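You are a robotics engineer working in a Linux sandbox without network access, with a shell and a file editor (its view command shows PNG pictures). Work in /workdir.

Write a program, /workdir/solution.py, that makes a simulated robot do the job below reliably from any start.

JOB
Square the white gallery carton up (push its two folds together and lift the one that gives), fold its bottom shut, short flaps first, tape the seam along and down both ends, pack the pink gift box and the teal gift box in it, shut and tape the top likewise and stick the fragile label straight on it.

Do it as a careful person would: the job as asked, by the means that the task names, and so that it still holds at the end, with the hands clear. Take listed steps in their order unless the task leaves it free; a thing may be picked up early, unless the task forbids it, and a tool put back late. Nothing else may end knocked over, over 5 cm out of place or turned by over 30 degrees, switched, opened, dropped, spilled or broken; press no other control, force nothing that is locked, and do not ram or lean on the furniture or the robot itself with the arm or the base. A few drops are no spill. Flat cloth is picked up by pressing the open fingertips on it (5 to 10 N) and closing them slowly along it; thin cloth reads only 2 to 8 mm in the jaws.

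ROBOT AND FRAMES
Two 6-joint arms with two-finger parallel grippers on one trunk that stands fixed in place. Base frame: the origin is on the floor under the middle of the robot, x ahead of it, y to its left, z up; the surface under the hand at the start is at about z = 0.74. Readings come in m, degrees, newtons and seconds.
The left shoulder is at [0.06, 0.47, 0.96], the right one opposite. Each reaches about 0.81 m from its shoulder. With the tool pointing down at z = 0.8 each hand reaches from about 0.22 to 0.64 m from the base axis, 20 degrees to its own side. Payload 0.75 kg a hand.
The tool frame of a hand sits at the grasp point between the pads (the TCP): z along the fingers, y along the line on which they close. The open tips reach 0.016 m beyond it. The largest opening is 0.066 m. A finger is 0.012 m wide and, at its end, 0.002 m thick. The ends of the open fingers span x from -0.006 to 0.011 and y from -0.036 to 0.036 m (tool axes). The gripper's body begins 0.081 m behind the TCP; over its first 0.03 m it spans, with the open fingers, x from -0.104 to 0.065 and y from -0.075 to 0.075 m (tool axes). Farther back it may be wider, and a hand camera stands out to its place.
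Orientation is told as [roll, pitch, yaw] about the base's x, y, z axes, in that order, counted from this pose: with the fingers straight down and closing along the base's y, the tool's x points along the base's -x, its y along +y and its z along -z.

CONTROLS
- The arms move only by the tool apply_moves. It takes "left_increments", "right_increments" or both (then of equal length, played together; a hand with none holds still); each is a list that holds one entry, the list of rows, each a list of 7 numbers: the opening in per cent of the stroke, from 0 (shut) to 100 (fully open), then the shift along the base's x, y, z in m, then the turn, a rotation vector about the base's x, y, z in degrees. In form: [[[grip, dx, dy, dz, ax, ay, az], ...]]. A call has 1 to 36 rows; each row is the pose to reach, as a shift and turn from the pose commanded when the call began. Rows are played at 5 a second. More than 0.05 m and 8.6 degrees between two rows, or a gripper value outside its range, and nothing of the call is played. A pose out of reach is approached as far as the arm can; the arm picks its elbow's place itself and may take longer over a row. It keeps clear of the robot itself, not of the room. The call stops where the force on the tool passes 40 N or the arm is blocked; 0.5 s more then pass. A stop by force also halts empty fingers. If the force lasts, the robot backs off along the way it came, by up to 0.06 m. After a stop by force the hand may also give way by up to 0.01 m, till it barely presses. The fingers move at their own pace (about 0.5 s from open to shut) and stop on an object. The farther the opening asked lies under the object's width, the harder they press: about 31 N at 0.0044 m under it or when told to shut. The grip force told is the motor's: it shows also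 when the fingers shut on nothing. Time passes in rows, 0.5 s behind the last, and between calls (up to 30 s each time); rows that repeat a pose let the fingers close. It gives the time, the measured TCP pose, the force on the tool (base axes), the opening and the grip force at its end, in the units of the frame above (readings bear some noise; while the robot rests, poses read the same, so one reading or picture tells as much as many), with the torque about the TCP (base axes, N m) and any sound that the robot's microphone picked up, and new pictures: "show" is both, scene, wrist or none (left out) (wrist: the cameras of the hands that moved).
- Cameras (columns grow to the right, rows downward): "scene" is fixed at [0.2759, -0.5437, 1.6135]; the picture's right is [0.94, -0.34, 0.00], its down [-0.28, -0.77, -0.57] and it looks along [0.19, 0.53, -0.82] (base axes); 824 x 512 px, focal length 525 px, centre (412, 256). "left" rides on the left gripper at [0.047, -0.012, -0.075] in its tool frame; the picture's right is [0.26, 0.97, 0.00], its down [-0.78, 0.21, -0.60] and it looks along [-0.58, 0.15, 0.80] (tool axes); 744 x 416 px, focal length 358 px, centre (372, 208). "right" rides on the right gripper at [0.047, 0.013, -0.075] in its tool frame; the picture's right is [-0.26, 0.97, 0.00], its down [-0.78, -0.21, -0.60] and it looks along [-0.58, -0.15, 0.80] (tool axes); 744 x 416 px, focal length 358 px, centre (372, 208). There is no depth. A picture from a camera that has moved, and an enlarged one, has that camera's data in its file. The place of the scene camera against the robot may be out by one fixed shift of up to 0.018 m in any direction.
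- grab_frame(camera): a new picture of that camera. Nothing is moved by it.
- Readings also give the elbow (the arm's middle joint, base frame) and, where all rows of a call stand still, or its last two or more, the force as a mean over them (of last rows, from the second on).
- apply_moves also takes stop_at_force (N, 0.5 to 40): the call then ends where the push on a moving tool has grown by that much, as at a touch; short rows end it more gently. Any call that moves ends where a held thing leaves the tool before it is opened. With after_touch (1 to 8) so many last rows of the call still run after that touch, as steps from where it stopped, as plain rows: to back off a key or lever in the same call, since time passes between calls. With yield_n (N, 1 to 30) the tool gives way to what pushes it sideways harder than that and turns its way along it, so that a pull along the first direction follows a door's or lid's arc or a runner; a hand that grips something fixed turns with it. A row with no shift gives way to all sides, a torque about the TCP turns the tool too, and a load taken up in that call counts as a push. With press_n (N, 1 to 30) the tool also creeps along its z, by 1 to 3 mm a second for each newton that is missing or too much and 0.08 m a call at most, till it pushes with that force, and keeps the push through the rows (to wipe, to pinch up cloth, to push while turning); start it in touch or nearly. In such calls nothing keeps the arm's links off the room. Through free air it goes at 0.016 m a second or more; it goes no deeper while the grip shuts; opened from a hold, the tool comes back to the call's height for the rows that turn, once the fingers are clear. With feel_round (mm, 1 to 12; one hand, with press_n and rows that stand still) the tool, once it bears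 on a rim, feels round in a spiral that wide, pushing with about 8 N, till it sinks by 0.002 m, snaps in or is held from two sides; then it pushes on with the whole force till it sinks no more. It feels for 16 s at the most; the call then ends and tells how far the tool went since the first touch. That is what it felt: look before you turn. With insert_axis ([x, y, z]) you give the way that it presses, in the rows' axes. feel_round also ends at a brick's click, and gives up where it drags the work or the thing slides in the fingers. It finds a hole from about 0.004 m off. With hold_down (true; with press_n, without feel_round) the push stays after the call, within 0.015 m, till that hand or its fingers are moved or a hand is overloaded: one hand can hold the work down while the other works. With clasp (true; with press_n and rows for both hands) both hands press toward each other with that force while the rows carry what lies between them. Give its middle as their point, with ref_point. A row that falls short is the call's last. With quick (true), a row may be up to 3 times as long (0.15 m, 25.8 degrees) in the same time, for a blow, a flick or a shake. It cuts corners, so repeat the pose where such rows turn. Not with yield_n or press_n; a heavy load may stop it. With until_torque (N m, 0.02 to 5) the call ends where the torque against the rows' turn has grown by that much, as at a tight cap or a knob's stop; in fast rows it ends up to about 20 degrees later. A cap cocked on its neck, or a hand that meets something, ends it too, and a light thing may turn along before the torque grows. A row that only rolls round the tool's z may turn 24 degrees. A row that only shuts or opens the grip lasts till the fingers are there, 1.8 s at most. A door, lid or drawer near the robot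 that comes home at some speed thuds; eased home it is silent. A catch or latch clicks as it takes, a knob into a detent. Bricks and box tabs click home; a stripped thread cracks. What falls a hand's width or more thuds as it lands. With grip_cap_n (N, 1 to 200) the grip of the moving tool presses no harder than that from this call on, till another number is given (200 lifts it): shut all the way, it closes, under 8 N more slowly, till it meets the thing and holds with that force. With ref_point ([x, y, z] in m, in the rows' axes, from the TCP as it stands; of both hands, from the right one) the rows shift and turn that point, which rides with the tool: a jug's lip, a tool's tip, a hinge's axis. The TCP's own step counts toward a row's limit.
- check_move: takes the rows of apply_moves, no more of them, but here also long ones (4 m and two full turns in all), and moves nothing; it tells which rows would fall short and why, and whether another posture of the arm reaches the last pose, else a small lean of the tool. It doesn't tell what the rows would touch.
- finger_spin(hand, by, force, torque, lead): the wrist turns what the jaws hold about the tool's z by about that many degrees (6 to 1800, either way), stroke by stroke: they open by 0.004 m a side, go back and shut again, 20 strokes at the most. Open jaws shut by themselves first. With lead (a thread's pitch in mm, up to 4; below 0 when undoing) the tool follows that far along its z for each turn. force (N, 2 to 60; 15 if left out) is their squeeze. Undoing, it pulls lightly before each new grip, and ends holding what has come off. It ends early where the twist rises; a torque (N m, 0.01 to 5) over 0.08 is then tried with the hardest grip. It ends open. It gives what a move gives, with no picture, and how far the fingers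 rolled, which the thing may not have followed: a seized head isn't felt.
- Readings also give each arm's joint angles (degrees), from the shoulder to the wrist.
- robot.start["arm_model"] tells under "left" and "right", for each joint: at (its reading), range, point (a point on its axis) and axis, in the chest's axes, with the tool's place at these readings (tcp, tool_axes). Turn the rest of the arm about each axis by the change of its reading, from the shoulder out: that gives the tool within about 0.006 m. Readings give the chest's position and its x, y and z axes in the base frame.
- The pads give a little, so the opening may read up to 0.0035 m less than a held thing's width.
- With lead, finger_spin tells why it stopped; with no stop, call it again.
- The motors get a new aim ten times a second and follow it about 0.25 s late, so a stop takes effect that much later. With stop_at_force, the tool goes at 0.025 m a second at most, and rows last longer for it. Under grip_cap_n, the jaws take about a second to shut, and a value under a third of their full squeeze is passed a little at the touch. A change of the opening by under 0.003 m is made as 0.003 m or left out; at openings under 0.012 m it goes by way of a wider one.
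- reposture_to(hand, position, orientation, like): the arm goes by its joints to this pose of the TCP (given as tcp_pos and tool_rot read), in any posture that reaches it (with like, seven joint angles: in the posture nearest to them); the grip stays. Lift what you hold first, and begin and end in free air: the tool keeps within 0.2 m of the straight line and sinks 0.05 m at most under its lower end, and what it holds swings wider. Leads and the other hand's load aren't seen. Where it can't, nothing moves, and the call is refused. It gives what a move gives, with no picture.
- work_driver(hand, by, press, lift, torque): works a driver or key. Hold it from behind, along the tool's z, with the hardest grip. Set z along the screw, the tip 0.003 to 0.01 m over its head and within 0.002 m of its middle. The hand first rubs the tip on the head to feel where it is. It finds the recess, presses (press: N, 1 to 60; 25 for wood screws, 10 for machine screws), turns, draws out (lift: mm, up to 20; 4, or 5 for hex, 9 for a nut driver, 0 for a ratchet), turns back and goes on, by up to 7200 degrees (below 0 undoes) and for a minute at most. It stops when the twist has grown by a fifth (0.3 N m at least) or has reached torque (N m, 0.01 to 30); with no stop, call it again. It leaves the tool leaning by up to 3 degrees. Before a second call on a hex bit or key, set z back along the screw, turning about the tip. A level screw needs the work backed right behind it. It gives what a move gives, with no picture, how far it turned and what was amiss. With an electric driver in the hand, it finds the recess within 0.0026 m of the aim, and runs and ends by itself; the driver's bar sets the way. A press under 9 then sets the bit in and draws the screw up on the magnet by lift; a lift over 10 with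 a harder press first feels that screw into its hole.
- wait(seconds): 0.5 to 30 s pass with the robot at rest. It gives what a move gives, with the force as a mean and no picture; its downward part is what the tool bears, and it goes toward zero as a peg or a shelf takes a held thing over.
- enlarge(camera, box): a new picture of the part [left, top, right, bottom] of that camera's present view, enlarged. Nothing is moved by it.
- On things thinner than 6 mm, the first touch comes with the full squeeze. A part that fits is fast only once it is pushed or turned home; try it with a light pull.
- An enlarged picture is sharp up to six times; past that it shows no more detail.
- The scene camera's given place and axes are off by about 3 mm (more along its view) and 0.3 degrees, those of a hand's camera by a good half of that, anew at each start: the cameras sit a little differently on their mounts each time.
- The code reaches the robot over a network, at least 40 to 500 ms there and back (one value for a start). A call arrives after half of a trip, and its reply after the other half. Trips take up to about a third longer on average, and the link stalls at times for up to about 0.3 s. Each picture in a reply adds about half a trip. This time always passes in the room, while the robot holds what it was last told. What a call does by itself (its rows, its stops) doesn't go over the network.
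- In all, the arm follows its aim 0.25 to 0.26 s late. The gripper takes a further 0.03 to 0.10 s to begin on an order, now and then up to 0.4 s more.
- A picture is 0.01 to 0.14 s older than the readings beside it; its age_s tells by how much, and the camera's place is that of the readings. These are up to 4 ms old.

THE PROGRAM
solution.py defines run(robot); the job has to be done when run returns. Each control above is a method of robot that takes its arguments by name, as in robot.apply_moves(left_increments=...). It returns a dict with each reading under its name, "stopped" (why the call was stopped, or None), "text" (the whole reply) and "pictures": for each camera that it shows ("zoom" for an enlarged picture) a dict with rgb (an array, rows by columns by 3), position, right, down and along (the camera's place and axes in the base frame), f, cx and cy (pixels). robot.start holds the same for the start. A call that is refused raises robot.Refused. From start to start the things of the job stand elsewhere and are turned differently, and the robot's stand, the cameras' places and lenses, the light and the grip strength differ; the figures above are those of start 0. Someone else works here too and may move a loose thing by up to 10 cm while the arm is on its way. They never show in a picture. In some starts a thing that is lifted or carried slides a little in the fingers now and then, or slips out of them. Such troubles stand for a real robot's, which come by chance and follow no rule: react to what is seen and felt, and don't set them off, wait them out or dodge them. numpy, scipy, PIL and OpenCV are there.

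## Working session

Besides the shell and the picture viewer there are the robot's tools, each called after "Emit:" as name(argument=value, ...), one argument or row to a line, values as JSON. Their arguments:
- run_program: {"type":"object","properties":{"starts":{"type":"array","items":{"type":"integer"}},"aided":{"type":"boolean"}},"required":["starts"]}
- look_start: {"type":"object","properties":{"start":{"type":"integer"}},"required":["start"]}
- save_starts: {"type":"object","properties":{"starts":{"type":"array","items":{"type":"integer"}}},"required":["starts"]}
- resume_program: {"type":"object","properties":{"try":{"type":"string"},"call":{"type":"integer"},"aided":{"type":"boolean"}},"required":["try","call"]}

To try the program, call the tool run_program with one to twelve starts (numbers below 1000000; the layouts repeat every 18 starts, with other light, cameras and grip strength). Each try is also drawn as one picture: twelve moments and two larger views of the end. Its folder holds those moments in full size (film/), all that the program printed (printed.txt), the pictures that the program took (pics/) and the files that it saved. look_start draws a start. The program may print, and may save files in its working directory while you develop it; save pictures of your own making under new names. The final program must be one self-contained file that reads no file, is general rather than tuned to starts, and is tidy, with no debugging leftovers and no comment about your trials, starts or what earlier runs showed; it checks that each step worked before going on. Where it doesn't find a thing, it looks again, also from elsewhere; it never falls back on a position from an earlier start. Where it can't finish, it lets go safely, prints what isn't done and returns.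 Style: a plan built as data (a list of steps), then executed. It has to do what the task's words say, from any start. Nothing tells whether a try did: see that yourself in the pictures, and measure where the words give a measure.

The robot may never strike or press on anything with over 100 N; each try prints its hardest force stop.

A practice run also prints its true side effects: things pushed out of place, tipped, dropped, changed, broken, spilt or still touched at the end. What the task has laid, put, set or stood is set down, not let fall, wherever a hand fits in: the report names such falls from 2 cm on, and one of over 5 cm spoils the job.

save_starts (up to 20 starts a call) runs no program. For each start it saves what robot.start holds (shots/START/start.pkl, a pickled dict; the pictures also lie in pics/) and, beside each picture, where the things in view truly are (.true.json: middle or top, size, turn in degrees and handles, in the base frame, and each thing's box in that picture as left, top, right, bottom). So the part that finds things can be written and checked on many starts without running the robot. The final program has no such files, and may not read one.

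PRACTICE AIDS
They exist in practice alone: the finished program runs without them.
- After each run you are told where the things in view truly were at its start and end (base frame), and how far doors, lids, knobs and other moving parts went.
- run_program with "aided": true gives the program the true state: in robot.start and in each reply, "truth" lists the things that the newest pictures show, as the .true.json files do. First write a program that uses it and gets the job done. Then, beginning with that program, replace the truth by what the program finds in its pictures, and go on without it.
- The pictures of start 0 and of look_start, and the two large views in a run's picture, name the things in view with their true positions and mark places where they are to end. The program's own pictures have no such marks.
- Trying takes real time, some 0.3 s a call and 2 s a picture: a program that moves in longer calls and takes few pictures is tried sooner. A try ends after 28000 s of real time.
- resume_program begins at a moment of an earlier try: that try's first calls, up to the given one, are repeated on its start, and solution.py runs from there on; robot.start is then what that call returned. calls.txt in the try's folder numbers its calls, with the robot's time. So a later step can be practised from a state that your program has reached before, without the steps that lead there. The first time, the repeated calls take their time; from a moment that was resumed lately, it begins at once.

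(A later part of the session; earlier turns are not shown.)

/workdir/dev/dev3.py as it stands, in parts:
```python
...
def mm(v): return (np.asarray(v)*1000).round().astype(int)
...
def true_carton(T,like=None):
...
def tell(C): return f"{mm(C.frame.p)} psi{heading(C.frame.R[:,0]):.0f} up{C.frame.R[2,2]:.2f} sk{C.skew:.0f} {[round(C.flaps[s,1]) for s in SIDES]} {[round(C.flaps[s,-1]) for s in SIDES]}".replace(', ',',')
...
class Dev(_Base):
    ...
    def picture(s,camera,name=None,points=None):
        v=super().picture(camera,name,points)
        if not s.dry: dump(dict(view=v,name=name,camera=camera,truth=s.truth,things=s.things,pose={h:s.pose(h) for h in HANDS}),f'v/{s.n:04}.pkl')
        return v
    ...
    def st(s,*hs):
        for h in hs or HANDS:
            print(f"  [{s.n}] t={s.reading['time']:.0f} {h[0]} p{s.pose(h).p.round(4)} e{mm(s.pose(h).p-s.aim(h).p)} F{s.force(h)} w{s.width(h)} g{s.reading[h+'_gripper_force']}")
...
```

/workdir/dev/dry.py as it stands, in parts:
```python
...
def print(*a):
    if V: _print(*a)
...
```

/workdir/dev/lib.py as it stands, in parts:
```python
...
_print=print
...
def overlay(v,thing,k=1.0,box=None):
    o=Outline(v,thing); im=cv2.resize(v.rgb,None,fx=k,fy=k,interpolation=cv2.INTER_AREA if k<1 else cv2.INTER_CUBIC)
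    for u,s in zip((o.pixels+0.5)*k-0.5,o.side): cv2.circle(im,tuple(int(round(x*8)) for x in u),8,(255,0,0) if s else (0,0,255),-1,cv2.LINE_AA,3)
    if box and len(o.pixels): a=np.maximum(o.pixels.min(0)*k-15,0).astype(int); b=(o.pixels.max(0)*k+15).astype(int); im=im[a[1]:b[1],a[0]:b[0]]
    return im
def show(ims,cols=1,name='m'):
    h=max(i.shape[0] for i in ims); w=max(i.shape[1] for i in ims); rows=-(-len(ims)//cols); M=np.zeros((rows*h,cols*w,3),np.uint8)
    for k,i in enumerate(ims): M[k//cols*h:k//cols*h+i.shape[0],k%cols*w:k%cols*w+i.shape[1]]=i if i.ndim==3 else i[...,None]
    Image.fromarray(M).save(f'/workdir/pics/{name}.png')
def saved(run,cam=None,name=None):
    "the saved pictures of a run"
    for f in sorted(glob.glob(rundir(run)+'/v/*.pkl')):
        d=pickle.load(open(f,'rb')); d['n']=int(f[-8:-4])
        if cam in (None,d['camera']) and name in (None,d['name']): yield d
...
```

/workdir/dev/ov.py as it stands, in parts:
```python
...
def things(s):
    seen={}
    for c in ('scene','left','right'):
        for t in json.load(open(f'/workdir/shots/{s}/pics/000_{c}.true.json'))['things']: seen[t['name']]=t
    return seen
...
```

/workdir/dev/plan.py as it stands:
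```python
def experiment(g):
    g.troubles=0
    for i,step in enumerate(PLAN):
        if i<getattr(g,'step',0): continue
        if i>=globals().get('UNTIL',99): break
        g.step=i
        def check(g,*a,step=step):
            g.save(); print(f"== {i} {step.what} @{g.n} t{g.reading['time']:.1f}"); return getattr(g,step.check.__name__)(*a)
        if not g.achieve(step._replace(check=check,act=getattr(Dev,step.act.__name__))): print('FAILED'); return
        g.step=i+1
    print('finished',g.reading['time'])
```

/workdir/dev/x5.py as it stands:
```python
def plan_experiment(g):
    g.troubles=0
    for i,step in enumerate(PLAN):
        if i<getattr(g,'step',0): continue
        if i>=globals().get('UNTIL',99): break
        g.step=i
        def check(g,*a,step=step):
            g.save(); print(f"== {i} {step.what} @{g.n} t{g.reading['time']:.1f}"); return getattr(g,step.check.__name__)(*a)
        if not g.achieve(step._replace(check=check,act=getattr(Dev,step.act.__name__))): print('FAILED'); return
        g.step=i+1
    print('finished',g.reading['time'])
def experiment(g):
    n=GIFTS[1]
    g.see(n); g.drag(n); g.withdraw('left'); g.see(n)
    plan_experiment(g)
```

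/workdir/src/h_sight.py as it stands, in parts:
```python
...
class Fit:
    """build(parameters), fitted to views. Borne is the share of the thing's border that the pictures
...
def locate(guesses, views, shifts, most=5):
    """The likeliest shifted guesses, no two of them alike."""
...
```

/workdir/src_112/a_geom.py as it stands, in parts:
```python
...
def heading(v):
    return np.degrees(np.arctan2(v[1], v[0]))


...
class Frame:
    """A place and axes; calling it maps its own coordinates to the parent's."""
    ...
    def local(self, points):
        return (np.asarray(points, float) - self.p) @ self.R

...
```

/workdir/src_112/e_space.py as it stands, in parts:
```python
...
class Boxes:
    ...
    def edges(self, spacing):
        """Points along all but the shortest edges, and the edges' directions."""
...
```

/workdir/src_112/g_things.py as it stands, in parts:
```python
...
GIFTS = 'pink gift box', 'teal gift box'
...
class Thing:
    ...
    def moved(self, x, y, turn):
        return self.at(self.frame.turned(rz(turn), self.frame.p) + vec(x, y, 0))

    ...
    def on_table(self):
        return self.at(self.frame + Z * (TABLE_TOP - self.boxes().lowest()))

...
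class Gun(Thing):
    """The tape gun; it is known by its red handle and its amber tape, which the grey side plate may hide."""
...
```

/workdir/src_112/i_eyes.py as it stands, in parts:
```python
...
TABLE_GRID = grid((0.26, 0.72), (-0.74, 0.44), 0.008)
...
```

```bash
cd /workdir; dev/sum 116 116 24
```

```text
#### 116_start20 0@1,56 1@56,62 2@62,86,119,140 3@141,157 4@158,174,197 5@201,225 6@226,316 7@327,355,373 8@374,392,415 9@421,442,462 10@468,484 11@485,506 12@510,542 13@543,630 14@641 15@645,672 16@672,683
  search 60 gun T[ 558 -536  769] yaw1.0 tilt0 d[-9 14  0] dyaw-2.6
  STOP 190 stopped in row 32 (left hand): the held thing left the tool; the commanded pose is now the measured one
finished 1425.5
#### 116_start21 0@1,58 1@58,65 2@65,83,120,141 3@142,158 4@159,176,198 5@202,226 6@227,312 7@323,351,370 8@371,392,415 9@421,439,466 10@472,489 11@490,513 12@517,541 13@542,633 14@644 15@644,671 16@671,683
finished 1422.8
#### 116_start24 0@1,62 1@62,69 2@69,89,124,143 3@144,163 4@163,177,198 5@201,224 6@224,308 7@318,348,366 8@366,389,413 9@418,438,458 10@463,480 11@480,500 12@503,526 13@526,619 14@629 15@629,656 16@656,667
  STOP 191 stopped in row 32 (left hand): the held thing left the tool; the commanded pose is now the measured one
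finished 1355.9
#### 116_start25 0@1,57 1@57,66 2@66,86,119,140 3@141,159 4@160,177,199 5@203,231 6@232,320 7@330,361,380 8@381,401,424 9@430,449,474 10@480,496 11@497,522 12@526,557 13@558,578,603,628
  STOP 515 stopped in row 32 (left hand): the held thing left the tool; the commanded pose is now the measured one
  STOP 572 stopped in row 8 (right hand): the held thing left the tool; the commanded pose is now the measured one
tape the top: stopped in row 8 (right hand): the held thing left the tool; the commanded pose is now the measured one
   at 573 ['rest:1270', 'travel:785', 'sweep:530', 'play:486']
   unsure 581 1v b0.37 s0.12
  see 581 gun 1v b0.37 s0.12 T[ 275 -540  767] yaw54.0 tilt174 d[114  22  58] dyaw0.7
   unsure 585 1v b0.08 s0.47
  see 585 gun 1v b0.08 s0.47 T[ 275 -540  767] yaw54.0 tilt174 d[114  22  58] dyaw0.7
tape the top: the gun was not found
   at 603 ['take_gun:1954', 'close_in:1471', 'see:1419', 'search:2585', 'search:1438']
   unsure 606 1v b0.34 s0.08
  see 606 gun 1v b0.34 s0.08 T[ 275 -540  767] yaw54.0 tilt174 d[114  22  58] dyaw0.7
   unsure 610 1v b0.20 s0.11
  see 610 gun 1v b0.20 s0.11 T[ 275 -540  767] yaw54.0 tilt174 d[114  22  58] dyaw0.7
tape the top: the gun was not found
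   at 628 ['take_gun:1954', 'close_in:1471', 'see:1419', 'search:2585', 'search:1438']
   unsure 631 1v b0.38 s0.11
  see 631 gun 1v b0.38 s0.11 T[ 275 -540  767] yaw54.0 tilt174 d[114  22  58] dyaw0.7
   unsure 635 1v b0.26 s0.10
  see 635 gun 1v b0.26 s0.10 T[ 275 -540  767] yaw54.0 tilt174 d[114  22  58] dyaw0.7
tape the top: the gun was not found
   at 653 ['take_gun:1954', 'close_in:1471', 'see:1419', 'search:2585', 'search:1438']
halted
#### 116_start26 0@1,60 1@60,66 2@66,86,116,135 3@136,156 4@157,175,199 5@203,228 6@229,231,231,231
  search 64 gun T[ 448 -415  769] yaw-12.0 tilt0 d[ 241 -297    0] dyaw-31.4
  STOP 192 stopped in row 32 (right hand): the held thing left the tool; the commanded pose is now the measured one
tape the bottom: the right hand has no posture for taking the gun
   at 230 ['take_gun:1954', 'close_in:1467', 'approach:2587', 'approach:793', 'choose:773']
tape the bottom: the right hand has no posture for taking the gun
   at 231 ['take_gun:1954', 'close_in:1467', 'approach:2587', 'approach:793', 'choose:773']
tape the bottom: the right hand has no posture for taking the gun
   at 231 ['take_gun:1954', 'close_in:1467', 'approach:2587', 'approach:793', 'choose:773']
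tape the bottom: the right hand has no posture for taking the gun
   at 231 ['take_gun:1954', 'close_in:1467', 'approach:2587', 'approach:793', 'choose:773']
halted
#### 116_start27 0@1,59 1@59,68 2@68,90,112,150,169 3@170,186 4@187,203,227 5@231,255 6@256,344 7@354,387,406 8@407,428,452 9@458,480,508,528,552 10@558,574 11@575,598 12@602,630 13@631,718 14@728 15@732,756 16@756,767
  STOP 220 stopped in row 32 (left hand): the held thing left the tool; the commanded pose is now the measured one
  see 487 teal g 2v b0.89 s0.50 T[383  39 757] yaw-57.0 tilt0 d[-14  20   0] dyaw0.2
  STOP 591 stopped in row 32 (left hand): the held thing left the tool; the commanded pose is now the measured one
finished 1654.5
#### 116_start28 0@1,61 1@61,70 2@70,90,124,143 3@144,163 4@164,180,203 5@207,231 6@232,318 7@329,358,376 8@377,398,421 9@427,449,472 10@478,494 11@495,518 12@522,550 13@551,634 14@645 15@649,676 16@676,687
  STOP 196 stopped in row 32 (left hand): the held thing left the tool; the commanded pose is now the measured one
finished 1422.9
#### 116_start32 0@1,51 1@51,60 2@60,88,123,140 3@140,156 4@156,173,192 5@195,220 6@220,325 7@335,363,381 8@381,399,422 9@427,445,469 10@474,489 11@489,512 12@515,538 13@538,628 14@638 15@643,675 16@675,686
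   unsure 427 1v b0.62 s0.17
   unsure 474 1v b0.69 s0.19
  STOP 505 stopped in row 32 (left hand): the held thing left the tool; the commanded pose is now the measured one
   unsure 639 1v b0.67 s0.08
  repose refused 660 left [ 62.  35.  78.  76.  -8. -16.]
finished 1468.2
#### 116_start34 0@1,59 1@59,68 2@68,85,118,139 3@140,158 4@159,175,197 5@201,225 6@226,317 7@328,359,377 8@378,401,426 9@432,451,474 10@480,497 11@498,523 12@527,554 13@555,638 14@649 15@653,685 16@686,698
  STOP 516 stopped in row 32 (left hand): the held thing left the tool; the commanded pose is now the measured one
finished 1519.0
#### 116_start48 0@1,59 1@59,70 2@70,90,121,142 3@143,162 4@163,179,203 5@207,230 6@231,320 7@331,360,378 8@379,402,427 9@433,456,481 10@487,503 11@504,529 12@533,561 13@562,650 14@661 15@665,691,703,716,729
  STOP 196 stopped in row 32 (left hand): the held thing left the tool; the commanded pose is now the measured one
   unsure 459 1v b1.00 s0.77
  STOP 522 stopped in row 32 (left hand): the held thing left the tool; the commanded pose is now the measured one
   unsure 693 1v b0.00 s1.00
   unsure 697 1v b0.00 s1.00
  search 703 label T[ 443 -133  846] yaw-136.0 tilt2 d[ -95 -338    1] dyaw44.6
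lay the label on: the label does not lie straight on the carton
   at 703 []
   unsure 706 1v b0.00 s1.00
   unsure 710 1v b0.00 s1.00
  search 716 label T[ 443 -133  846] yaw-136.0 tilt2 d[ -96 -432    1] dyaw44.7
lay the label on: the label does not lie straight on the carton
   at 716 []
   unsure 719 1v b0.00 s1.00
   unsure 723 1v b0.00 s1.00
  search 729 label T[ 443 -133  846] yaw-136.0 tilt2 d[ -95 -338    2] dyaw44.4
lay the label on: the label does not lie straight on the carton
   at 729 []
   unsure 732 1v b0.00 s1.00
   unsure 736 1v b0.00 s0.98
  search 742 label T[ 443 -133  846] yaw-136.0 tilt2 d[ -94 -339    2] dyaw44.4
FAILED
```

```bash
cd /workdir; cat src/c_view.py src/h_sight.py
```

```text
# ----------------------------------------------------------------- cameras

CAMERA_PLACE = {'left': vec(0.047, -0.012, -0.075), 'right': vec(0.047, 0.013, -0.075)}


def ramp(x, zero, one):
    return np.clip((x - zero) / (one - zero), 0, 1)


# How well a tint (light, warm, green) agrees with each colour, from 0 to 1.
COLOURS = {
    'white': lambda light, warm, green: ramp(abs(warm), 0.28, 0.1) * ramp(abs(green), 0.14, 0.08) * ramp(light, -1.3, -0.9),
    'grey': lambda light, warm, green: ramp(warm, 0.25, 0.1) * ramp(abs(green), 0.14, 0.08),
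    'pink': lambda light, warm, green: ramp(green, -0.05, -0.11) * ramp(warm, 0.85, 0.65) * ramp(light, -1.7, -1.3),
    'teal': lambda light, warm, green: ramp(green - warm, 0.13, 0.24) * ramp(light, -1.7, -1.3),
    'red': lambda light, warm, green: ramp(green, -0.1, -0.25) * ramp(warm, 0.1, 0.35),
    'tape': lambda light, warm, green: ramp(warm, 0.15, 0.35),
    'glowing': lambda light, warm, green: np.maximum(ramp(warm, 0.6, 0.9), ramp(green, -0.06, -0.16)),
}


class View:
    """A picture, with the camera's place as told and as it truly is."""

    def __init__(self, picture, arm=None, q=None):
        self.rgb = np.asarray(picture['rgb'])[..., :3]
        self.f, self.centre = picture['f'], vec(picture['cx'], picture['cy']) - 0.5
        axes = np.column_stack([picture['right'], picture['down'], picture['along']])
        self.told = Frame(picture['position'], Rotation.from_matrix(axes).as_matrix())
        self.arm, self.q, self.frame = arm, q, self.told
        self.blockers = self.arms = None    # all boxes that stand in the way, and those of the robot
        self.cast = np.zeros(3)

    def camera(self, errors):
        """The camera's true frame, given the errors of its arm or, for the scene camera, its own."""
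        if self.arm is None:
            return Frame(self.told.p + errors[:3] / 1000, spin(errors[3:]) @ self.told.R)
        mount = self.arm.nominal(self.q).inverse() @ self.told
        return self.arm.pose(self.q, errors) @ Frame(mount.p + errors[9:12] / 1000, spin(errors[12:]) @ mount.R)

    def project(self, points, frame=None):
        d = (frame or self.frame).local(points)
        return self.centre + self.f * d[..., :2] / np.maximum(d[..., 2:], 1e-3)

    def rays(self, pixels):
        u = (np.asarray(pixels, float) - self.centre) / self.f
        return np.concatenate([u, np.ones_like(u[..., :1])], -1) @ self.frame.R.T

    def within(self, pixels):
        return ((pixels > 1) & (pixels < np.array(self.rgb.shape[1::-1]) - 2)).all(-1)

    def shows(self, points):
        return self.within(self.project(points)) & ~self.blockers.hide(self.frame.p, points)

    @cached_property
    def unhidden(self):
        rows, columns = np.mgrid[4:self.rgb.shape[0] + 4:8, 4:self.rgb.shape[1] + 4:8]
        rays = self.rays(np.stack([columns, rows], -1).reshape(-1, 2))
        return ~self.arms.hide(self.frame.p, self.frame.p + rays, 9).reshape(rows.shape)

    def open_at(self, pixels):
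        """Whether these pixels lie in the picture and clear of the robot."""
        cells = np.clip(pixels // 8, 0, np.array(self.unhidden.shape[::-1]) - 1).astype(int)
        return self.within(pixels) & self.unhidden[cells[..., 1], cells[..., 0]]

    @cached_property
    def tints(self):
        """Per pixel: the logarithms of brightness, of red over blue and of green over both."""
        red, green, blue = cv2.split(np.log(cv2.GaussianBlur(self.rgb.astype(np.float32), (0, 0), 0.7) + 4))
        light = (red + green + blue) / 3
        return cv2.merge([light - np.percentile(light[::4, ::4], 92), red - blue, green - (red + blue) / 2])

    def tint(self, pixels):
        """The tints at a grid of pixels, without the camera's colour cast."""
        if not pixels.size:
            return np.zeros(pixels.shape[:-1] + (3,))
        return cv2.remap(self.tints, pixels.astype(np.float32), None, cv2.INTER_LINEAR,
                         borderMode=cv2.BORDER_REPLICATE) - self.cast.astype(np.float32)

    def likeness(self, colour, pixels):
        return COLOURS[colour](*np.moveaxis(self.tint(pixels), -1, 0))


# ------------------------------------------------- fitting shapes to pictures

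STEPS = 24    # samples on either side of an edge
SURE = 0.7    # the share of a thing's border that has to be borne out


class Outline:
    """The edges of a thing that one view shows: pixels, normals, and on which side the thing lies."""

    def __init__(self, view, thing):
        points, ways = thing.edges()
        body, eye = thing.body(), view.frame.p
        index = np.nonzero(view.shows(points))[0]
        index = index[~body.grown(-0.0003).hide(eye, points[index])]
        along = view.project(points[index] + 0.001 * ways[index]) - view.project(points[index])
        scale = view.f / view.frame.local(points[index])[:, 2]
        clear = np.linalg.norm(along, axis=1) > 0.00025 * scale
        self.view, self.index, self.scale = view, index[clear], scale[clear]
        self.points, self.along = points[self.index], unit(along[clear])
        self.pixels, self.normals = view.project(self.points), self.along[:, ::-1] * vec(1, -1)
        beside = self.pixels + np.multiply.outer(vec(-0.002, -0.0005, 0.0005, 0.002), self.normals * self.scale[:, None])
        coloured = thing.coloured_toward(eye, eye + view.rays(beside.reshape(-1, 2))).reshape(4, -1)
        self.side = np.trunc(vec(1, 1, -1, -1) @ coloured / 2)

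    def offsets(self, points, frame=None):
        """How far across its edge each point of another pose of the thing appears, in metres."""
        return ((self.view.project(points[self.index], frame) - self.pixels) * self.normals).sum(1) / self.scale

    def profiles(self, colour, reach):
        """Across each edge: how much the picture looks like an edge there, and like the thing's border."""
        across = np.linspace(-reach, reach, 2 * STEPS + 1) * self.scale[:, None]
        lines = self.pixels[:, None] + across[..., None] * self.normals[:, None]
        gap = np.maximum(0.8, 1.5 * reach / STEPS * self.scale)[:, None, None] * self.normals[:, None]
        run = (0.0012 * self.scale)[:, None, None] * self.along[:, None]
        change = sum(self.view.tint(lines + gap + k * run) - self.view.tint(lines - gap + k * run) for k in (-1, 0, 1))
        strength = np.linalg.norm(change * vec(1, 1.5, 1.5), axis=-1) / 3
        like = sum(self.view.likeness(colour, lines - k * gap) - self.view.likeness(colour, lines + k * gap)
                   for k in (0.5, 1.5, 3)) / 3
        seen = self.view.within(lines)
        return seen * strength / (strength + 0.15), seen * like * self.side[:, None]

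    def judge(self, colour):
        """Marks the points at which the picture has an edge, and those at which it has the thing's border.
        Gives the evidence for the outline as a whole."""
        edge, border = (profile[:, STEPS - 2:STEPS + 3].max(1) for profile in self.profiles(colour, 0.014))
        inner = self.pixels - self.normals * (self.side * np.maximum(2, 0.002 * self.scale))[:, None]
        self.sharp = edge > 0.4
        self.borne = (border > 0.25) | self.sharp & (self.side != 0) & (self.view.likeness(colour, inner[None])[0] > 0.2)
        return (edge - 0.35).sum() + (border - 0.25 * np.abs(self.side)).sum()


def climb(profiles, slopes, start, reach):
    """The change of parameters, in spreads, that lays the edges best on their profiles."""
    random, n = np.random.default_rng(0), len(start)
    slopes = (slopes * STEPS / reach).astype(np.float32)
    rows = np.arange(len(profiles), dtype=np.float32)
    profiles = profiles.astype(np.float32)

    def score(changes):
        columns = STEPS + changes.astype(np.float32) @ slopes.T
        values = cv2.remap(profiles, columns, np.broadcast_to(rows, columns.shape).copy(), cv2.INTER_LINEAR,
                           borderValue=0.1)
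        return values.sum(1) - ((start + changes) ** 2).sum(1)

    moving = np.maximum((np.abs(slopes) > 0.2 * np.abs(slopes).max(0)).mean(0), 0.02) ** -0.5
    metric = (slopes * moving).T @ (slopes * moving) / len(slopes) / (0.35 * STEPS) ** 2 + np.eye(n)
    spread = np.linalg.inv(metric)
    best, cover = np.zeros(n), spread
    for _ in range(12):
        changes = random.multivariate_normal(best, cover, 300)
        elite = changes[np.argsort(-score(changes))[:30]]
        cover = 0.3 * cover + 0.7 * (elite - best).T @ (elite - best) / len(elite) * 0.7
        best = elite.mean(0)
    for size in (2.0, 0.3):
        for k in range(n):
            changes = best + np.outer(np.linspace(-size, size, 41), np.eye(n)[k]) / np.sqrt(metric[k, k])
            best = changes[np.argmax(score(changes))]
    return best


class Fit:
    """build(parameters), fitted to views. Borne is the share of the thing's border that the pictures
    bear out; slack is how loosely they fix each parameter, in spreads."""

    def __init__(self, build, spread, views, reaches=(0.024, 0.009, 0.004)):
        spread = np.asarray(spread, float)
        p, self.borne, self.merit, self.slack = np.zeros(len(spread)), 0.0, 0.0, np.ones(len(spread))
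        for reach in reaches + (None,):
            self.thing = build(p * spread)
            self.outlines = [o for o in (Outline(view, self.thing) for view in views) if len(o.index)]
            border = sum(np.abs(o.side).sum() for o in self.outlines)
            if border < 8:
                return
            nudged = [build((p + 0.01 * e) * spread).edges()[0] for e in np.eye(len(p))]
            slopes = np.concatenate([np.column_stack([o.offsets(points) / 0.01 for points in nudged])
                                     for o in self.outlines])
            if reach:
                profiles = np.concatenate([sum(o.profiles(self.thing.colour, reach)) for o in self.outlines])
                p = p + climb(profiles, slopes, p, reach)
        for o in self.outlines:
            o.judge(self.thing.colour)
        widest = max(self.outlines, key=lambda o: np.abs(o.side).sum())
        self.borne = max(sum(o.borne.sum() for o in self.outlines) / border,
                         widest.borne.sum() / (np.abs(widest.side).sum() + 5))
        firm = slopes[np.concatenate([o.sharp | o.borne for o in self.outlines])] / 0.004
        self.slack = np.sqrt(np.diag(np.linalg.inv(firm.T @ firm + np.eye(len(p)))))
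        self.merit = self.sure() + self.borne + len(firm) / (len(slopes) + 20)

    def sure(self):
        return self.borne > SURE and (self.slack[:3] < (0.4, 0.4, 0.75)).all()


def border_contrast(thing, views, shifts):
    """For each shift of the thing, how well its colour ends at its border, from -1 to 1."""
    score, count = np.zeros(len(shifts)), np.zeros(len(shifts))
    (points, ways), body = thing.edges(), thing.body()
    some = np.linspace(0, len(points) - 1, min(len(points), 240)).astype(int)
    points, ways = points[some], ways[some]
    tiles = np.round(shifts / 0.12) @ vec(1, 100, 0)
    for view in views:
        for tile in np.unique(tiles):
            here = tiles == tile
            eye = view.frame.p - shifts[here].mean(0)
            aside = unit(np.cross(ways, points - eye))
            behind, ahead = (body.hide(eye, points + s * 0.0007 * aside, 9) for s in (-1, 1))
            border = behind != ahead
            if not border.any():
                continue
            outward = aside[border] * np.where(behind[border], 0.007, -0.007)[:, None]
            inner, outer = (view.project(points[border] + s * outward + shifts[here, None]) for s in (-1, 1))
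            seen = view.open_at(inner) & view.open_at(outer)
            contrast = view.likeness(thing.colour, inner) - view.likeness(thing.colour, outer)
            score[here] += (seen * contrast).mean(1)
            count[here] += seen.mean(1)
    return score / (np.maximum(count, 0.6) + 0.2)


def locate(guesses, views, shifts, most=5):
    """The likeliest shifted guesses, no two of them alike."""
    found = []
    for thing in guesses:
        middles = thing.body().middle
        pixels = [view.project(middles[::len(middles) // 3 + 1] + shifts[:, None]) for view in views]
        likely = shifts[np.max([view.open_at(p) * view.likeness(thing.colour, p)
                                for view, p in zip(views, pixels)], axis=(0, 2)) > 0.5]
        if len(likely):
            scores = border_contrast(thing, views, likely)
            found.append((scores.max(), thing.at(thing.frame + likely[np.argmax(scores)])))
    best = []
    for _, thing in sorted(found, key=lambda f: -f[0]):
        if not any(np.abs(thing.edges()[0] - better.edges()[0]).max() < 0.025 for better in best):
            best.append(thing)
        if len(best) == most:
            break
    return best


def evidence(thing, views):
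    return sum(outline.judge(thing.colour) for outline in (Outline(view, thing) for view in views) if len(outline.index))


def best_fit(things, views):
    return max((Fit(thing.varied, thing.spread, views) for thing in things), key=lambda fit: fit.merit, default=None)


def grid(xs, ys, step):
    x, y = np.meshgrid(np.arange(xs[0], xs[1] + 1e-6, step), np.arange(ys[0], ys[1] + 1e-6, step))
    return np.column_stack([x.ravel(), y.ravel(), np.zeros(x.size)])
```

```bash
cd /workdir; cat > /tmp/v.py <<'E'
exec(open('/workdir/dev/lib.py').read())
ims=[]
for d in saved('116_start26',name='gun'):
    _print(d['n'],d['camera']); 
    if d['n']<70: ims.append(cv2.resize(d['view'].rgb,(640,400)))
for d in saved('116_start48',name='label'):
    if d['n']<700: _print(d['n'],d['camera'],d['view'].cast); ims.append(cv2.resize(overlay(d['view'],d['things']['label']),(640,400)))
show(ims,2)
E
python3 /tmp/v.py
```

```text
64 scene
693 scene [ 0.         -0.01212355  0.04349177]
696 right [0.         0.05953459 0.02431063]
699 scene [ 0.         -0.01212355  0.04349177]
```

View /workdir/pics/m.png

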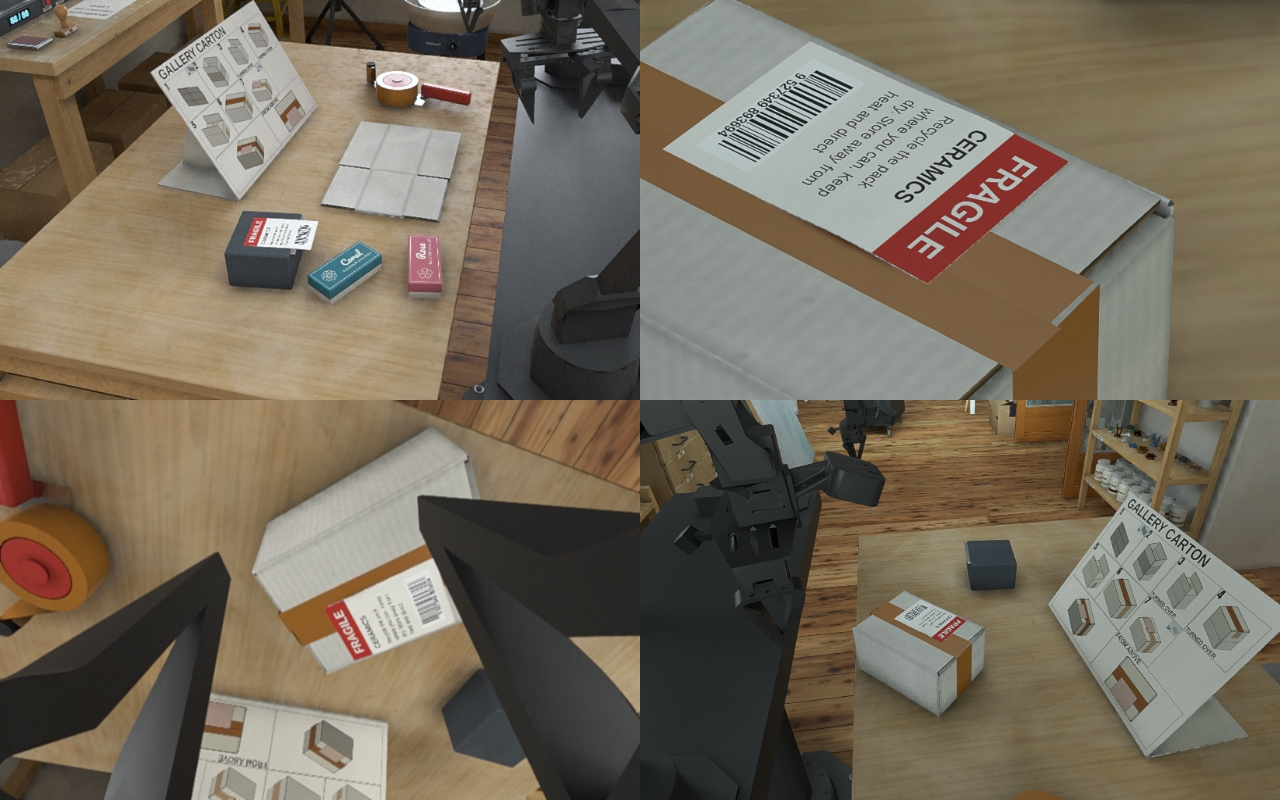

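```bash
cd /workdir; cat > /tmp/v.py <<'E'
exec(open('/workdir/dev/lib.py').read())
d=next(saved('116_start26',name='gun')); v=d['view']
thing=Gun(Frame(Z*0)).on_table()
guesses=[thing.moved(0,0,t) for t in range(-180,180,10)]
G=locate(guesses,[v],TABLE_GRID); ims=[]
for g in G:
    f=Fit(g.varied,g.spread,[v]); _print(mm(f.thing.frame.p),round(heading(f.thing.frame.R[:,0])),round(f.borne,2),f.slack.round(2),round(f.merit,2),sum(np.abs(o.side).sum() for o in f.outlines)); ims.append(overlay(v,f.thing,3,True))
show(ims,3)
E
python3 /tmp/v.py; grep -h "search" runs/11[0-9]_*/log.txt | awk '{print $3}' | sort | uniq -c
```

```text
[ 672 -701  769] -125 0.76 [0.09 0.1  0.16] 2.55 98.0
[ 448 -416  769] -12 0.71 [0.04 0.07 0.08] 2.65 133.0
[ 698 -718  769] -137 0.89 [0.1  0.14 0.21] 2.7 94.0
[ 670 -698  769] -123 0.74 [0.09 0.09 0.15] 2.53 100.0
[ 469 -264  769] -100 0.38 [0.1  0.08 0.15] 0.88 107.0
      3 ['take_gun:1954',
     19 feeder
     19 gun
      5 label
     19 pink
     19 teal
```

View /workdir/pics/m.png

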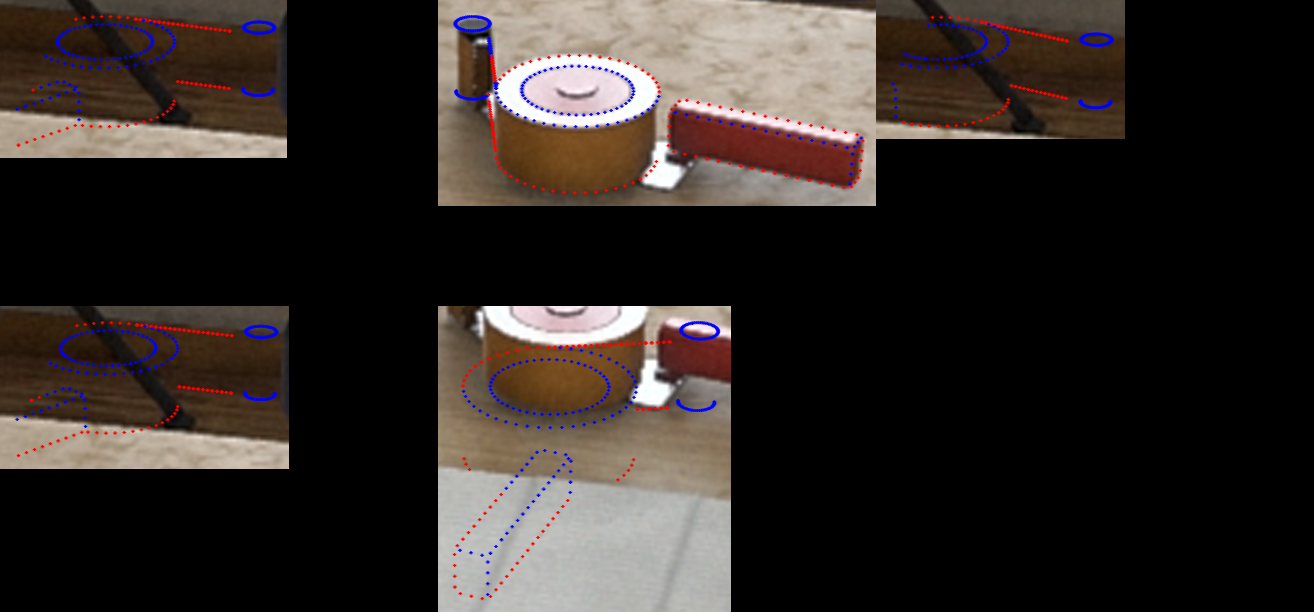

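```bash
cd /workdir; sed -n 558,580p runs/116_start25/calls.txt | cut -c1-220; dev/log 116_start25 5000 200 | grep -n -A14 "== 13 tape the top @55" | head -30; cat > /tmp/v.py <<'E'
exec(open('/workdir/dev/lib.py').read())
ims=[]
for d in saved('116_start25',name='gun'):
    if 555<d['n']<604: _print(d['n'],d['camera']); ims.append(cv2.resize(d['view'].rgb,(520,320)))
show(ims[:9],3)
E
python3 /tmp/v.py
```

```text
558 1134.5 s apply_moves
559 1134.7 s enlarge
560 1142.6 s apply_moves
561 1143.5 s apply_moves
562 1143.6 s grab_frame
563 1144.6 s apply_moves
564 1145.5 s apply_moves
565 1147.1 s apply_moves
566 1148.0 s apply_moves
567 1148.9 s apply_moves
568 1149.7 s apply_moves
569 1153.0 s apply_moves
570 1156.3 s apply_moves
571 1157.5 s apply_moves
572 1160.2 s apply_moves
573 1162.3 s wait
574 1163.6 s apply_moves
575 1164.5 s reposture_to
576 1168.3 s apply_moves
577 1169.2 s reposture_to
578 1170.1 s apply_moves
579 1174.0 s apply_moves
580 1174.8 s apply_moves
152:== 13 tape the top @558 t1134.5
153-   560 r taking_the_gun [0, 35]
154-  see 562 gun 1v b0.98 s0.16 T[ 446 -542  769] yaw21.0 tilt0 d[-9  0  0] dyaw0.1
155-  STOP 572 stopped in row 8 (right hand): the held thing left the tool; the commanded pose is now the measured one
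156-tape the top: stopped in row 8 (right hand): the held thing left the tool; the commanded pose is now the measured one
157-   at 573 ['rest:1270', 'travel:785', 'sweep:530', 'play:486']
158-== 13 tape the top @578 t1170.1
159-   579 r taking_the_gun [0, 35]
160-   unsure 581 1v b0.37 s0.12
161-  see 581 gun 1v b0.37 s0.12 T[ 275 -540  767] yaw54.0 tilt174 d[114  22  58] dyaw0.7
162-   unsure 585 1v b0.08 s0.47
163-  see 585 gun 1v b0.08 s0.47 T[ 275 -540  767] yaw54.0 tilt174 d[114  22  58] dyaw0.7
164-tape the top: the gun was not found
165-   at 603 ['take_gun:1954', 'close_in:1471', 'see:1419', 'search:2585', 'search:1438']
166-== 13 tape the top @603 t1213.4
562 right
581 right
584 right
587 scene
590 right
594 left
598 right
602 left
```

View /workdir/pics/m.png

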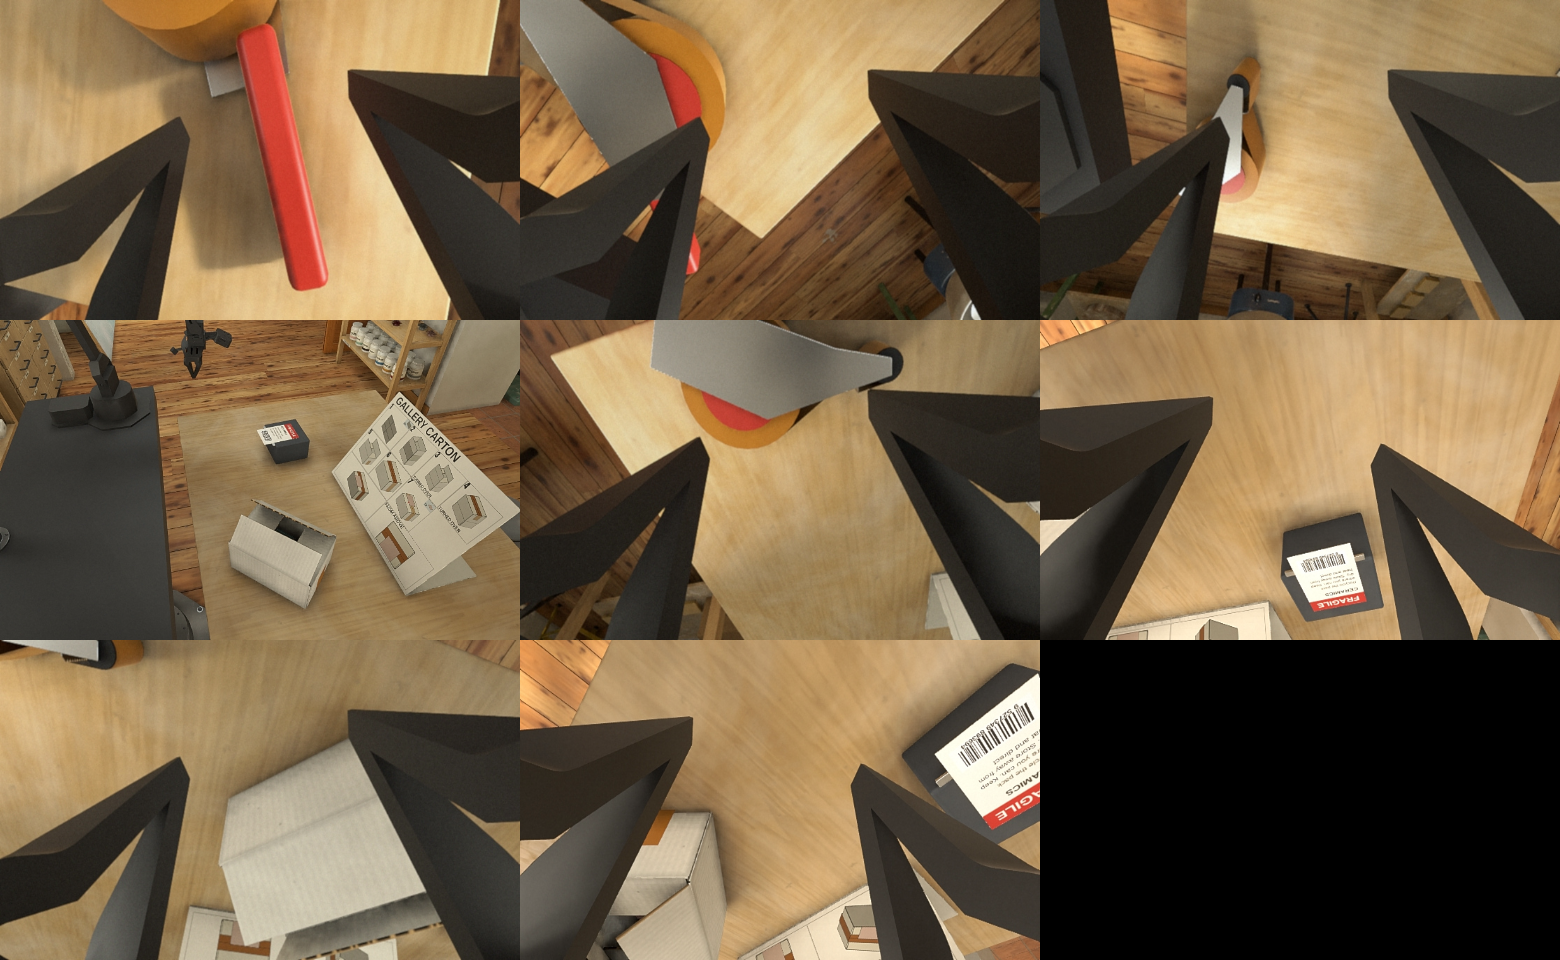

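```bash
cd /workdir; grep -n -B6 -A3 ": stopped in row.*left the tool" runs/1[0-9][0-9]_*/log.txt | grep -v 116_start25 | cut -c1-210 | head -50; dev/log 116_start27 5000 170 | grep -A22 "== 9 pack the teal gift box @458"; dev/log 116_start28 5000 170 | grep -A12 "== 9 pack the teal gift box @449"
```

```text
runs/106_start2/log.txt-106-== 8 pack the pink gift box @388 t791.7
runs/106_start2/log.txt-107-  see 389 carton 1v b0.74 s0.16 T[ 444 -271  792] psi116 up1.00 sk3 [15,1,0,1] [92,90,90,90] | d[-4 -2  1] r[ 0  0 -1] sk-0 [0,1,1,0] [4,0,1,0]
runs/106_start2/log.txt-108-  see 391 pink g 1v b1.00 s0.15 T[412 -46 757] yaw-54.0 tilt0 d[-3 -3  0] dyaw-0.7
runs/106_start2/log.txt-109-   392 r packing_a_box [0]
runs/106_start2/log.txt-110-  see 395 pink g 2v b0.99 s0.20 T[412 -46 757] yaw-54.0 tilt0 d[-3 -3  0] dyaw-0.5
runs/106_start2/log.txt-111-  STOP 406 stopped in row 6 (right hand): the held thing left the tool; the commanded pose is now the measured one
runs/106_start2/log.txt:112:pack the pink gift box: stopped in row 6 (right hand): the held thing left the tool; the commanded pose is now the measured one
runs/106_start2/log.txt-113-   at 407 ['put_in:2266', 'go:1460', 'move:510', 'play:486']
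runs/106_start2/log.txt-114-== 8 pack the pink gift box @412 t825.0
runs/106_start2/log.txt-115-  see 413 carton 1v b0.71 s0.15 T[ 444 -271  792] psi116 up1.00 sk3 [15,1,0,1] [92,90,90,90] | d[-4 -1  1] r[ 0  0 -1] sk-0 [0,1,2,0] [4,0,1,0]
--
runs/112_start35/log.txt-102-== 8 pack the pink gift box @375 t793.6
runs/112_start35/log.txt-103-  see 376 carton 1v b1.00 s0.12 T[ 438 -268  792] psi115 up1.00 sk3 [12,1,0,1] [94,90,91,90] | d[ 0 -1  1] r[0 0 0] sk0 [1,-1,-1,1] [2,0,4,0]
runs/112_start35/log.txt-104-  see 378 pink g 1v b1.00 s0.17 T[330 168 757] yaw-72.0 tilt0 d[-1 -4  0] dyaw0.4
runs/112_start35/log.txt-105-   379 l relaying_a_box [0, 20, 0]
runs/112_start35/log.txt-106-  see 382 pink g 2v b1.00 s0.16 T[330 168 757] yaw-72.0 tilt0 d[-1 -3  0] dyaw0.2
runs/112_start35/log.txt-107-  STOP 391 stopped in row 14 (left hand): the held thing left the tool; the commanded pose is now the measured one
runs/112_start35/log.txt:108:pack the pink gift box: stopped in row 14 (left hand): the held thing left the tool; the commanded pose is now the measured one
runs/112_start35/log.txt-109-   at 392 ['relay:2242', 'go:1460', 'move:510', 'play:486']
runs/112_start35/log.txt-110-== 8 pack the pink gift box @397 t824.8
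runs/112_start35/log.txt-111-  see 399 carton 1v b1.00 s0.12 T[ 438 -268  792] psi115 up1.00 sk3 [12,1,0,1] [94,90,91,90] | d[ 0 -1  1] r[0 0 0] sk0 [1,-1,-1,1] [2,0,4,0]
--
== 9 pack the teal gift box @458 t1002.1
  see 460 carton 1v b1.00 s0.10 T[ 442 -277  792] psi115 up1.00 sk2 [13,0,0,1] [94,90,90,90] | d[-1  4  1] r[0 0 0] sk0 [1,0,0,1] [5,0,2,0]
  see 461 teal g 1v b1.00 s0.15 T[477 134 757] yaw-87.0 tilt0 d[-4  3  0] dyaw-0.4
   464 l relaying_a_box [0, 55, -0.048]
  see 466 teal g 2v b0.98 s0.13 T[477 134 757] yaw-87.0 tilt0 d[-4  3  0] dyaw-0.1
== 9 pack the teal gift box @480 t1038.0
  see 482 carton 1v b1.00 s0.10 T[ 442 -277  792] psi115 up1.00 sk2 [13,0,0,1] [94,90,90,90] | d[-1  4  1] r[0 0 0] sk0 [1,1,0,1] [5,0,2,0]
  see 483 teal g 1v b1.00 s0.56 T[382 -53 757] yaw-56.0 tilt0 d[-2  2  0] dyaw-0.2
   484 r packing_a_box [0]
  see 487 teal g 2v b0.89 s0.50 T[383  39 757] yaw-57.0 tilt0 d[-14  20   0] dyaw0.2
   491 l drawing_a_box [-70, 60, 180]
  see 495 teal g 2v b0.96 s0.18 T[383  39 757] yaw-57.0 tilt0 d[-2  3  0] dyaw-0.8
   498 l drawing_a_box [-20, 30, 180]
  see 501 teal g 2v b0.98 s0.17 T[383  39 757] yaw-57.0 tilt0 d[-3  2  0] dyaw-0.1
== 9 pack the teal gift box @508 t1086.3
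  see 510 carton 1v b1.00 s0.10 T[ 442 -277  792] psi115 up1.00 sk2 [13,0,0,1] [94,90,90,90] | d[-1  4  1] r[0 0 0] sk0 [1,0,0,1] [5,0,2,0]
  see 511 teal g 1v b0.91 s0.20 T[335  38 757] yaw-43.0 tilt0 d[-1  4  0] dyaw-0.2
   512 l relaying_a_box [0, 20, 0]
  see 515 teal g 2v b0.94 s0.18 T[335  38 757] yaw-43.0 tilt0 d[-2  4  0] dyaw-0.5
== 9 pack the teal gift box @528 t1118.5
  see 530 carton 1v b1.00 s0.10 T[ 442 -277  792] psi115 up1.00 sk2 [13,0,0,1] [94,90,90,90] | d[-1  4  1] r[0 0 0] sk0 [1,1,0,1] [5,0,2,0]
  see 531 teal g 1v b1.00 s0.68 T[413 -53 757] yaw-55.0 tilt0 d[-2  2  0] dyaw-0.4
   532 r packing_a_box [180]
== 9 pack the teal gift box @449 t923.8
  see 451 carton 1v b0.96 s0.09 T[ 452 -279  792] psi120 up1.00 sk1 [13,0,0,0] [95,90,93,91] | d[-1  2  1] r[0 0 0] sk0 [1,0,0,1] [1,-1,-2,1]
  see 452 teal g 1v b0.88 s0.29 T[410 -52 757] yaw-54.0 tilt0 d[-1  0  0] dyaw-0.8
   453 r packing_a_box [180]
  see 456 teal g 2v b0.91 s0.25 T[410 -52 757] yaw-54.0 tilt0 d[-1  0  0] dyaw-0.3
== 9 pack the teal gift box @472 t969.0
  see 474 carton 1v b0.98 s0.08 T[ 448 -271  792] psi118 up1.00 sk1 [21,0,0,0] [91,90,91,90] | d[0 3 1] r[0 0 0] sk0 [1,-2,0,2] [5,-1,0,1]
share teal gift box 0.21
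== 10 stand the carton with its top up @478 t981.9
  see 480 carton 1v b0.96 s0.08 T[ 448 -271  792] psi118 up1.00 sk1 [21,0,0,0] [91,90,91,90] | d[0 2 1] r[0 0 0] sk0 [1,1,0,1] [5,-1,0,1]
   482 r carrying_the_carton [90, 1, 0, 0]
  see 485 carton 2v b0.94 s0.08 T[ 448 -271  792] psi118 up1.00 sk1 [21,0,0,0] [91,90,91,90] | d[-1  2  2] r[1 0 0] sk0 [0,1,1,1] [5,-1,0,1]
== 10 stand the carton with its top up @494 t1009.2
```

```bash
cd /workdir; for r in runs/116_start{20,21,24,25,27,28,32,34,48} runs/112_start{18,19,22,23,29,30,31,33,35}; do echo $r; grep -A0 "see.*carton\|^== [89]\|^== 10\|packing_a" $r/log.txt | awk '/== 8/{p=1} /== 10/{p=0} p' | grep -B1 -A2 packing_a | grep -v "^==\|^--" | sed 's/.*T\[/[/; s/|.*//; s/.* r pack/pack/; s/up1.00 //' | tr '\n' ' ' | cut -c1-330; echo; done
```

```text
runs/116_start20
packing_a_box [180] packing_a_box [180] 

runs/116_start21
packing_a_box [0] packing_a_box [180] 

runs/116_start24
packing_a_box [0] packing_a_box [180] 

runs/116_start25
packing_a_box [180] packing_a_box [0] 

runs/116_start27
packing_a_box [180] packing_a_box [0] packing_a_box [180] 

runs/116_start28
packing_a_box [180] packing_a_box [180] 

runs/116_start32
packing_a_box [0] packing_a_box [180] 

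runs/116_start34
packing_a_box [0] packing_a_box [180] 

runs/116_start48
packing_a_box [0] packing_a_box [180] 

runs/112_start18
packing_a_box [180] packing_a_box [180] 

runs/112_start19
packing_a_box [180] packing_a_box [180] 

runs/112_start22
packing_a_box [180] packing_a_box [180] 

runs/112_start23
packing_a_box [180] packing_a_box [0] 

runs/112_start29
packing_a_box [180] packing_a_box [180] 

runs/112_start30
packing_a_box [0] packing_a_box [180] 

runs/112_start31
packing_a_box [180] packing_a_box [180] 

runs/112_start33
packing_a_box [180] packing_a_box [180] 

runs/112_start35
packing_a_box [180] packing_a_box [0] 
```

```bash
cd /workdir; for r in runs/116_start{20,21,24,25,27,28,32,34,48} runs/112_start{18,19,22,23,29,30,31,33,35}; do echo -n "${r:5} "; awk '/== 8/{p=1} /== 10/{p=0} p' $r/log.txt | grep "see.*carton" | sed 's/.*T\[//; s/|.*//; s/up1.00 sk[-0-9]* //; s/ 792\]//; s/,.*//' | uniq | tr '\n' '|'; echo; done; cat dev/plan.py | sed 's/def experiment/def plan_experiment/' > dev/x5.py; cat >> dev/x5.py <<'E'
def experiment(g):
    mv=g.move
    def move(*a,**k):
        mv(*a,**k)
        import inspect; f=[x for x in inspect.stack()[1:] if x.function not in('go','press','move','lift_off')][0]
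        if f.function in('put_in','release'):
            g.picture('scene','trace',g.things['carton'].edges()[0]+Z*0.03); C=true_carton(g.truth,g.things['carton'])
            print(f' trace {g.n} {f.function}:{f.lineno}',tell(C),[(n[:4],mm(C.frame.local(g.truth[n]['centre'])).tolist(),g.truth[n].get('tilt')) for n in GIFTS if g.truth[n]['n']==g.n]); g.st('right')
    g.move=move
    plan_experiment(g)
E
dev/mk dev/x5.py UNTIL=10 PATIENCE=3
```

```text
116_start20  440 -269  psi115 [13| 439 -269  psi115 [13| 440 -269  793] psi115 [13| 441 -273  793] psi115 [12|
116_start21  444 -264  psi116 [13|
116_start24  436 -273  psi116 [16| 436 -274  psi116 [13|
116_start25  444 -272  psi116 [16| 444 -272  psi116 [12|
116_start27  442 -277  psi115 [13|
116_start28  439 -271  psi115 [14| 439 -272  psi115 [14| 451 -279  psi120 [13| 452 -279  psi120 [13| 448 -271  psi118 [21|
116_start32  442 -270  psi115 [13|
116_start34  435 -268  psi116 [14| 435 -268  psi116 [12|
116_start48  437 -271  psi115 [13|
112_start18  440 -271  psi116 [15| 440 -271  psi116 [13|
112_start19  441 -270  psi116 [16| 442 -270  psi116 [12|
112_start22  440 -273  psi115 [15| 442 -276  psi115 [12|
112_start23  447 -275  psi115 [15| 449 -277  psi115 [11|
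112_start29  438 -271  psi117 [13| 438 -271  psi116 [13|
112_start30  438 -274  psi115 [0| 437 -274  psi116 [0| 438 -274  psi115 [0| 437 -274  psi116 [0|
112_start31  439 -273  psi115 [16| 438 -273  psi115 [13|
112_start33  445 -274  psi116 [14| 447 -278  psi115 [12|
112_start35  438 -268  psi115 [12|
built
```

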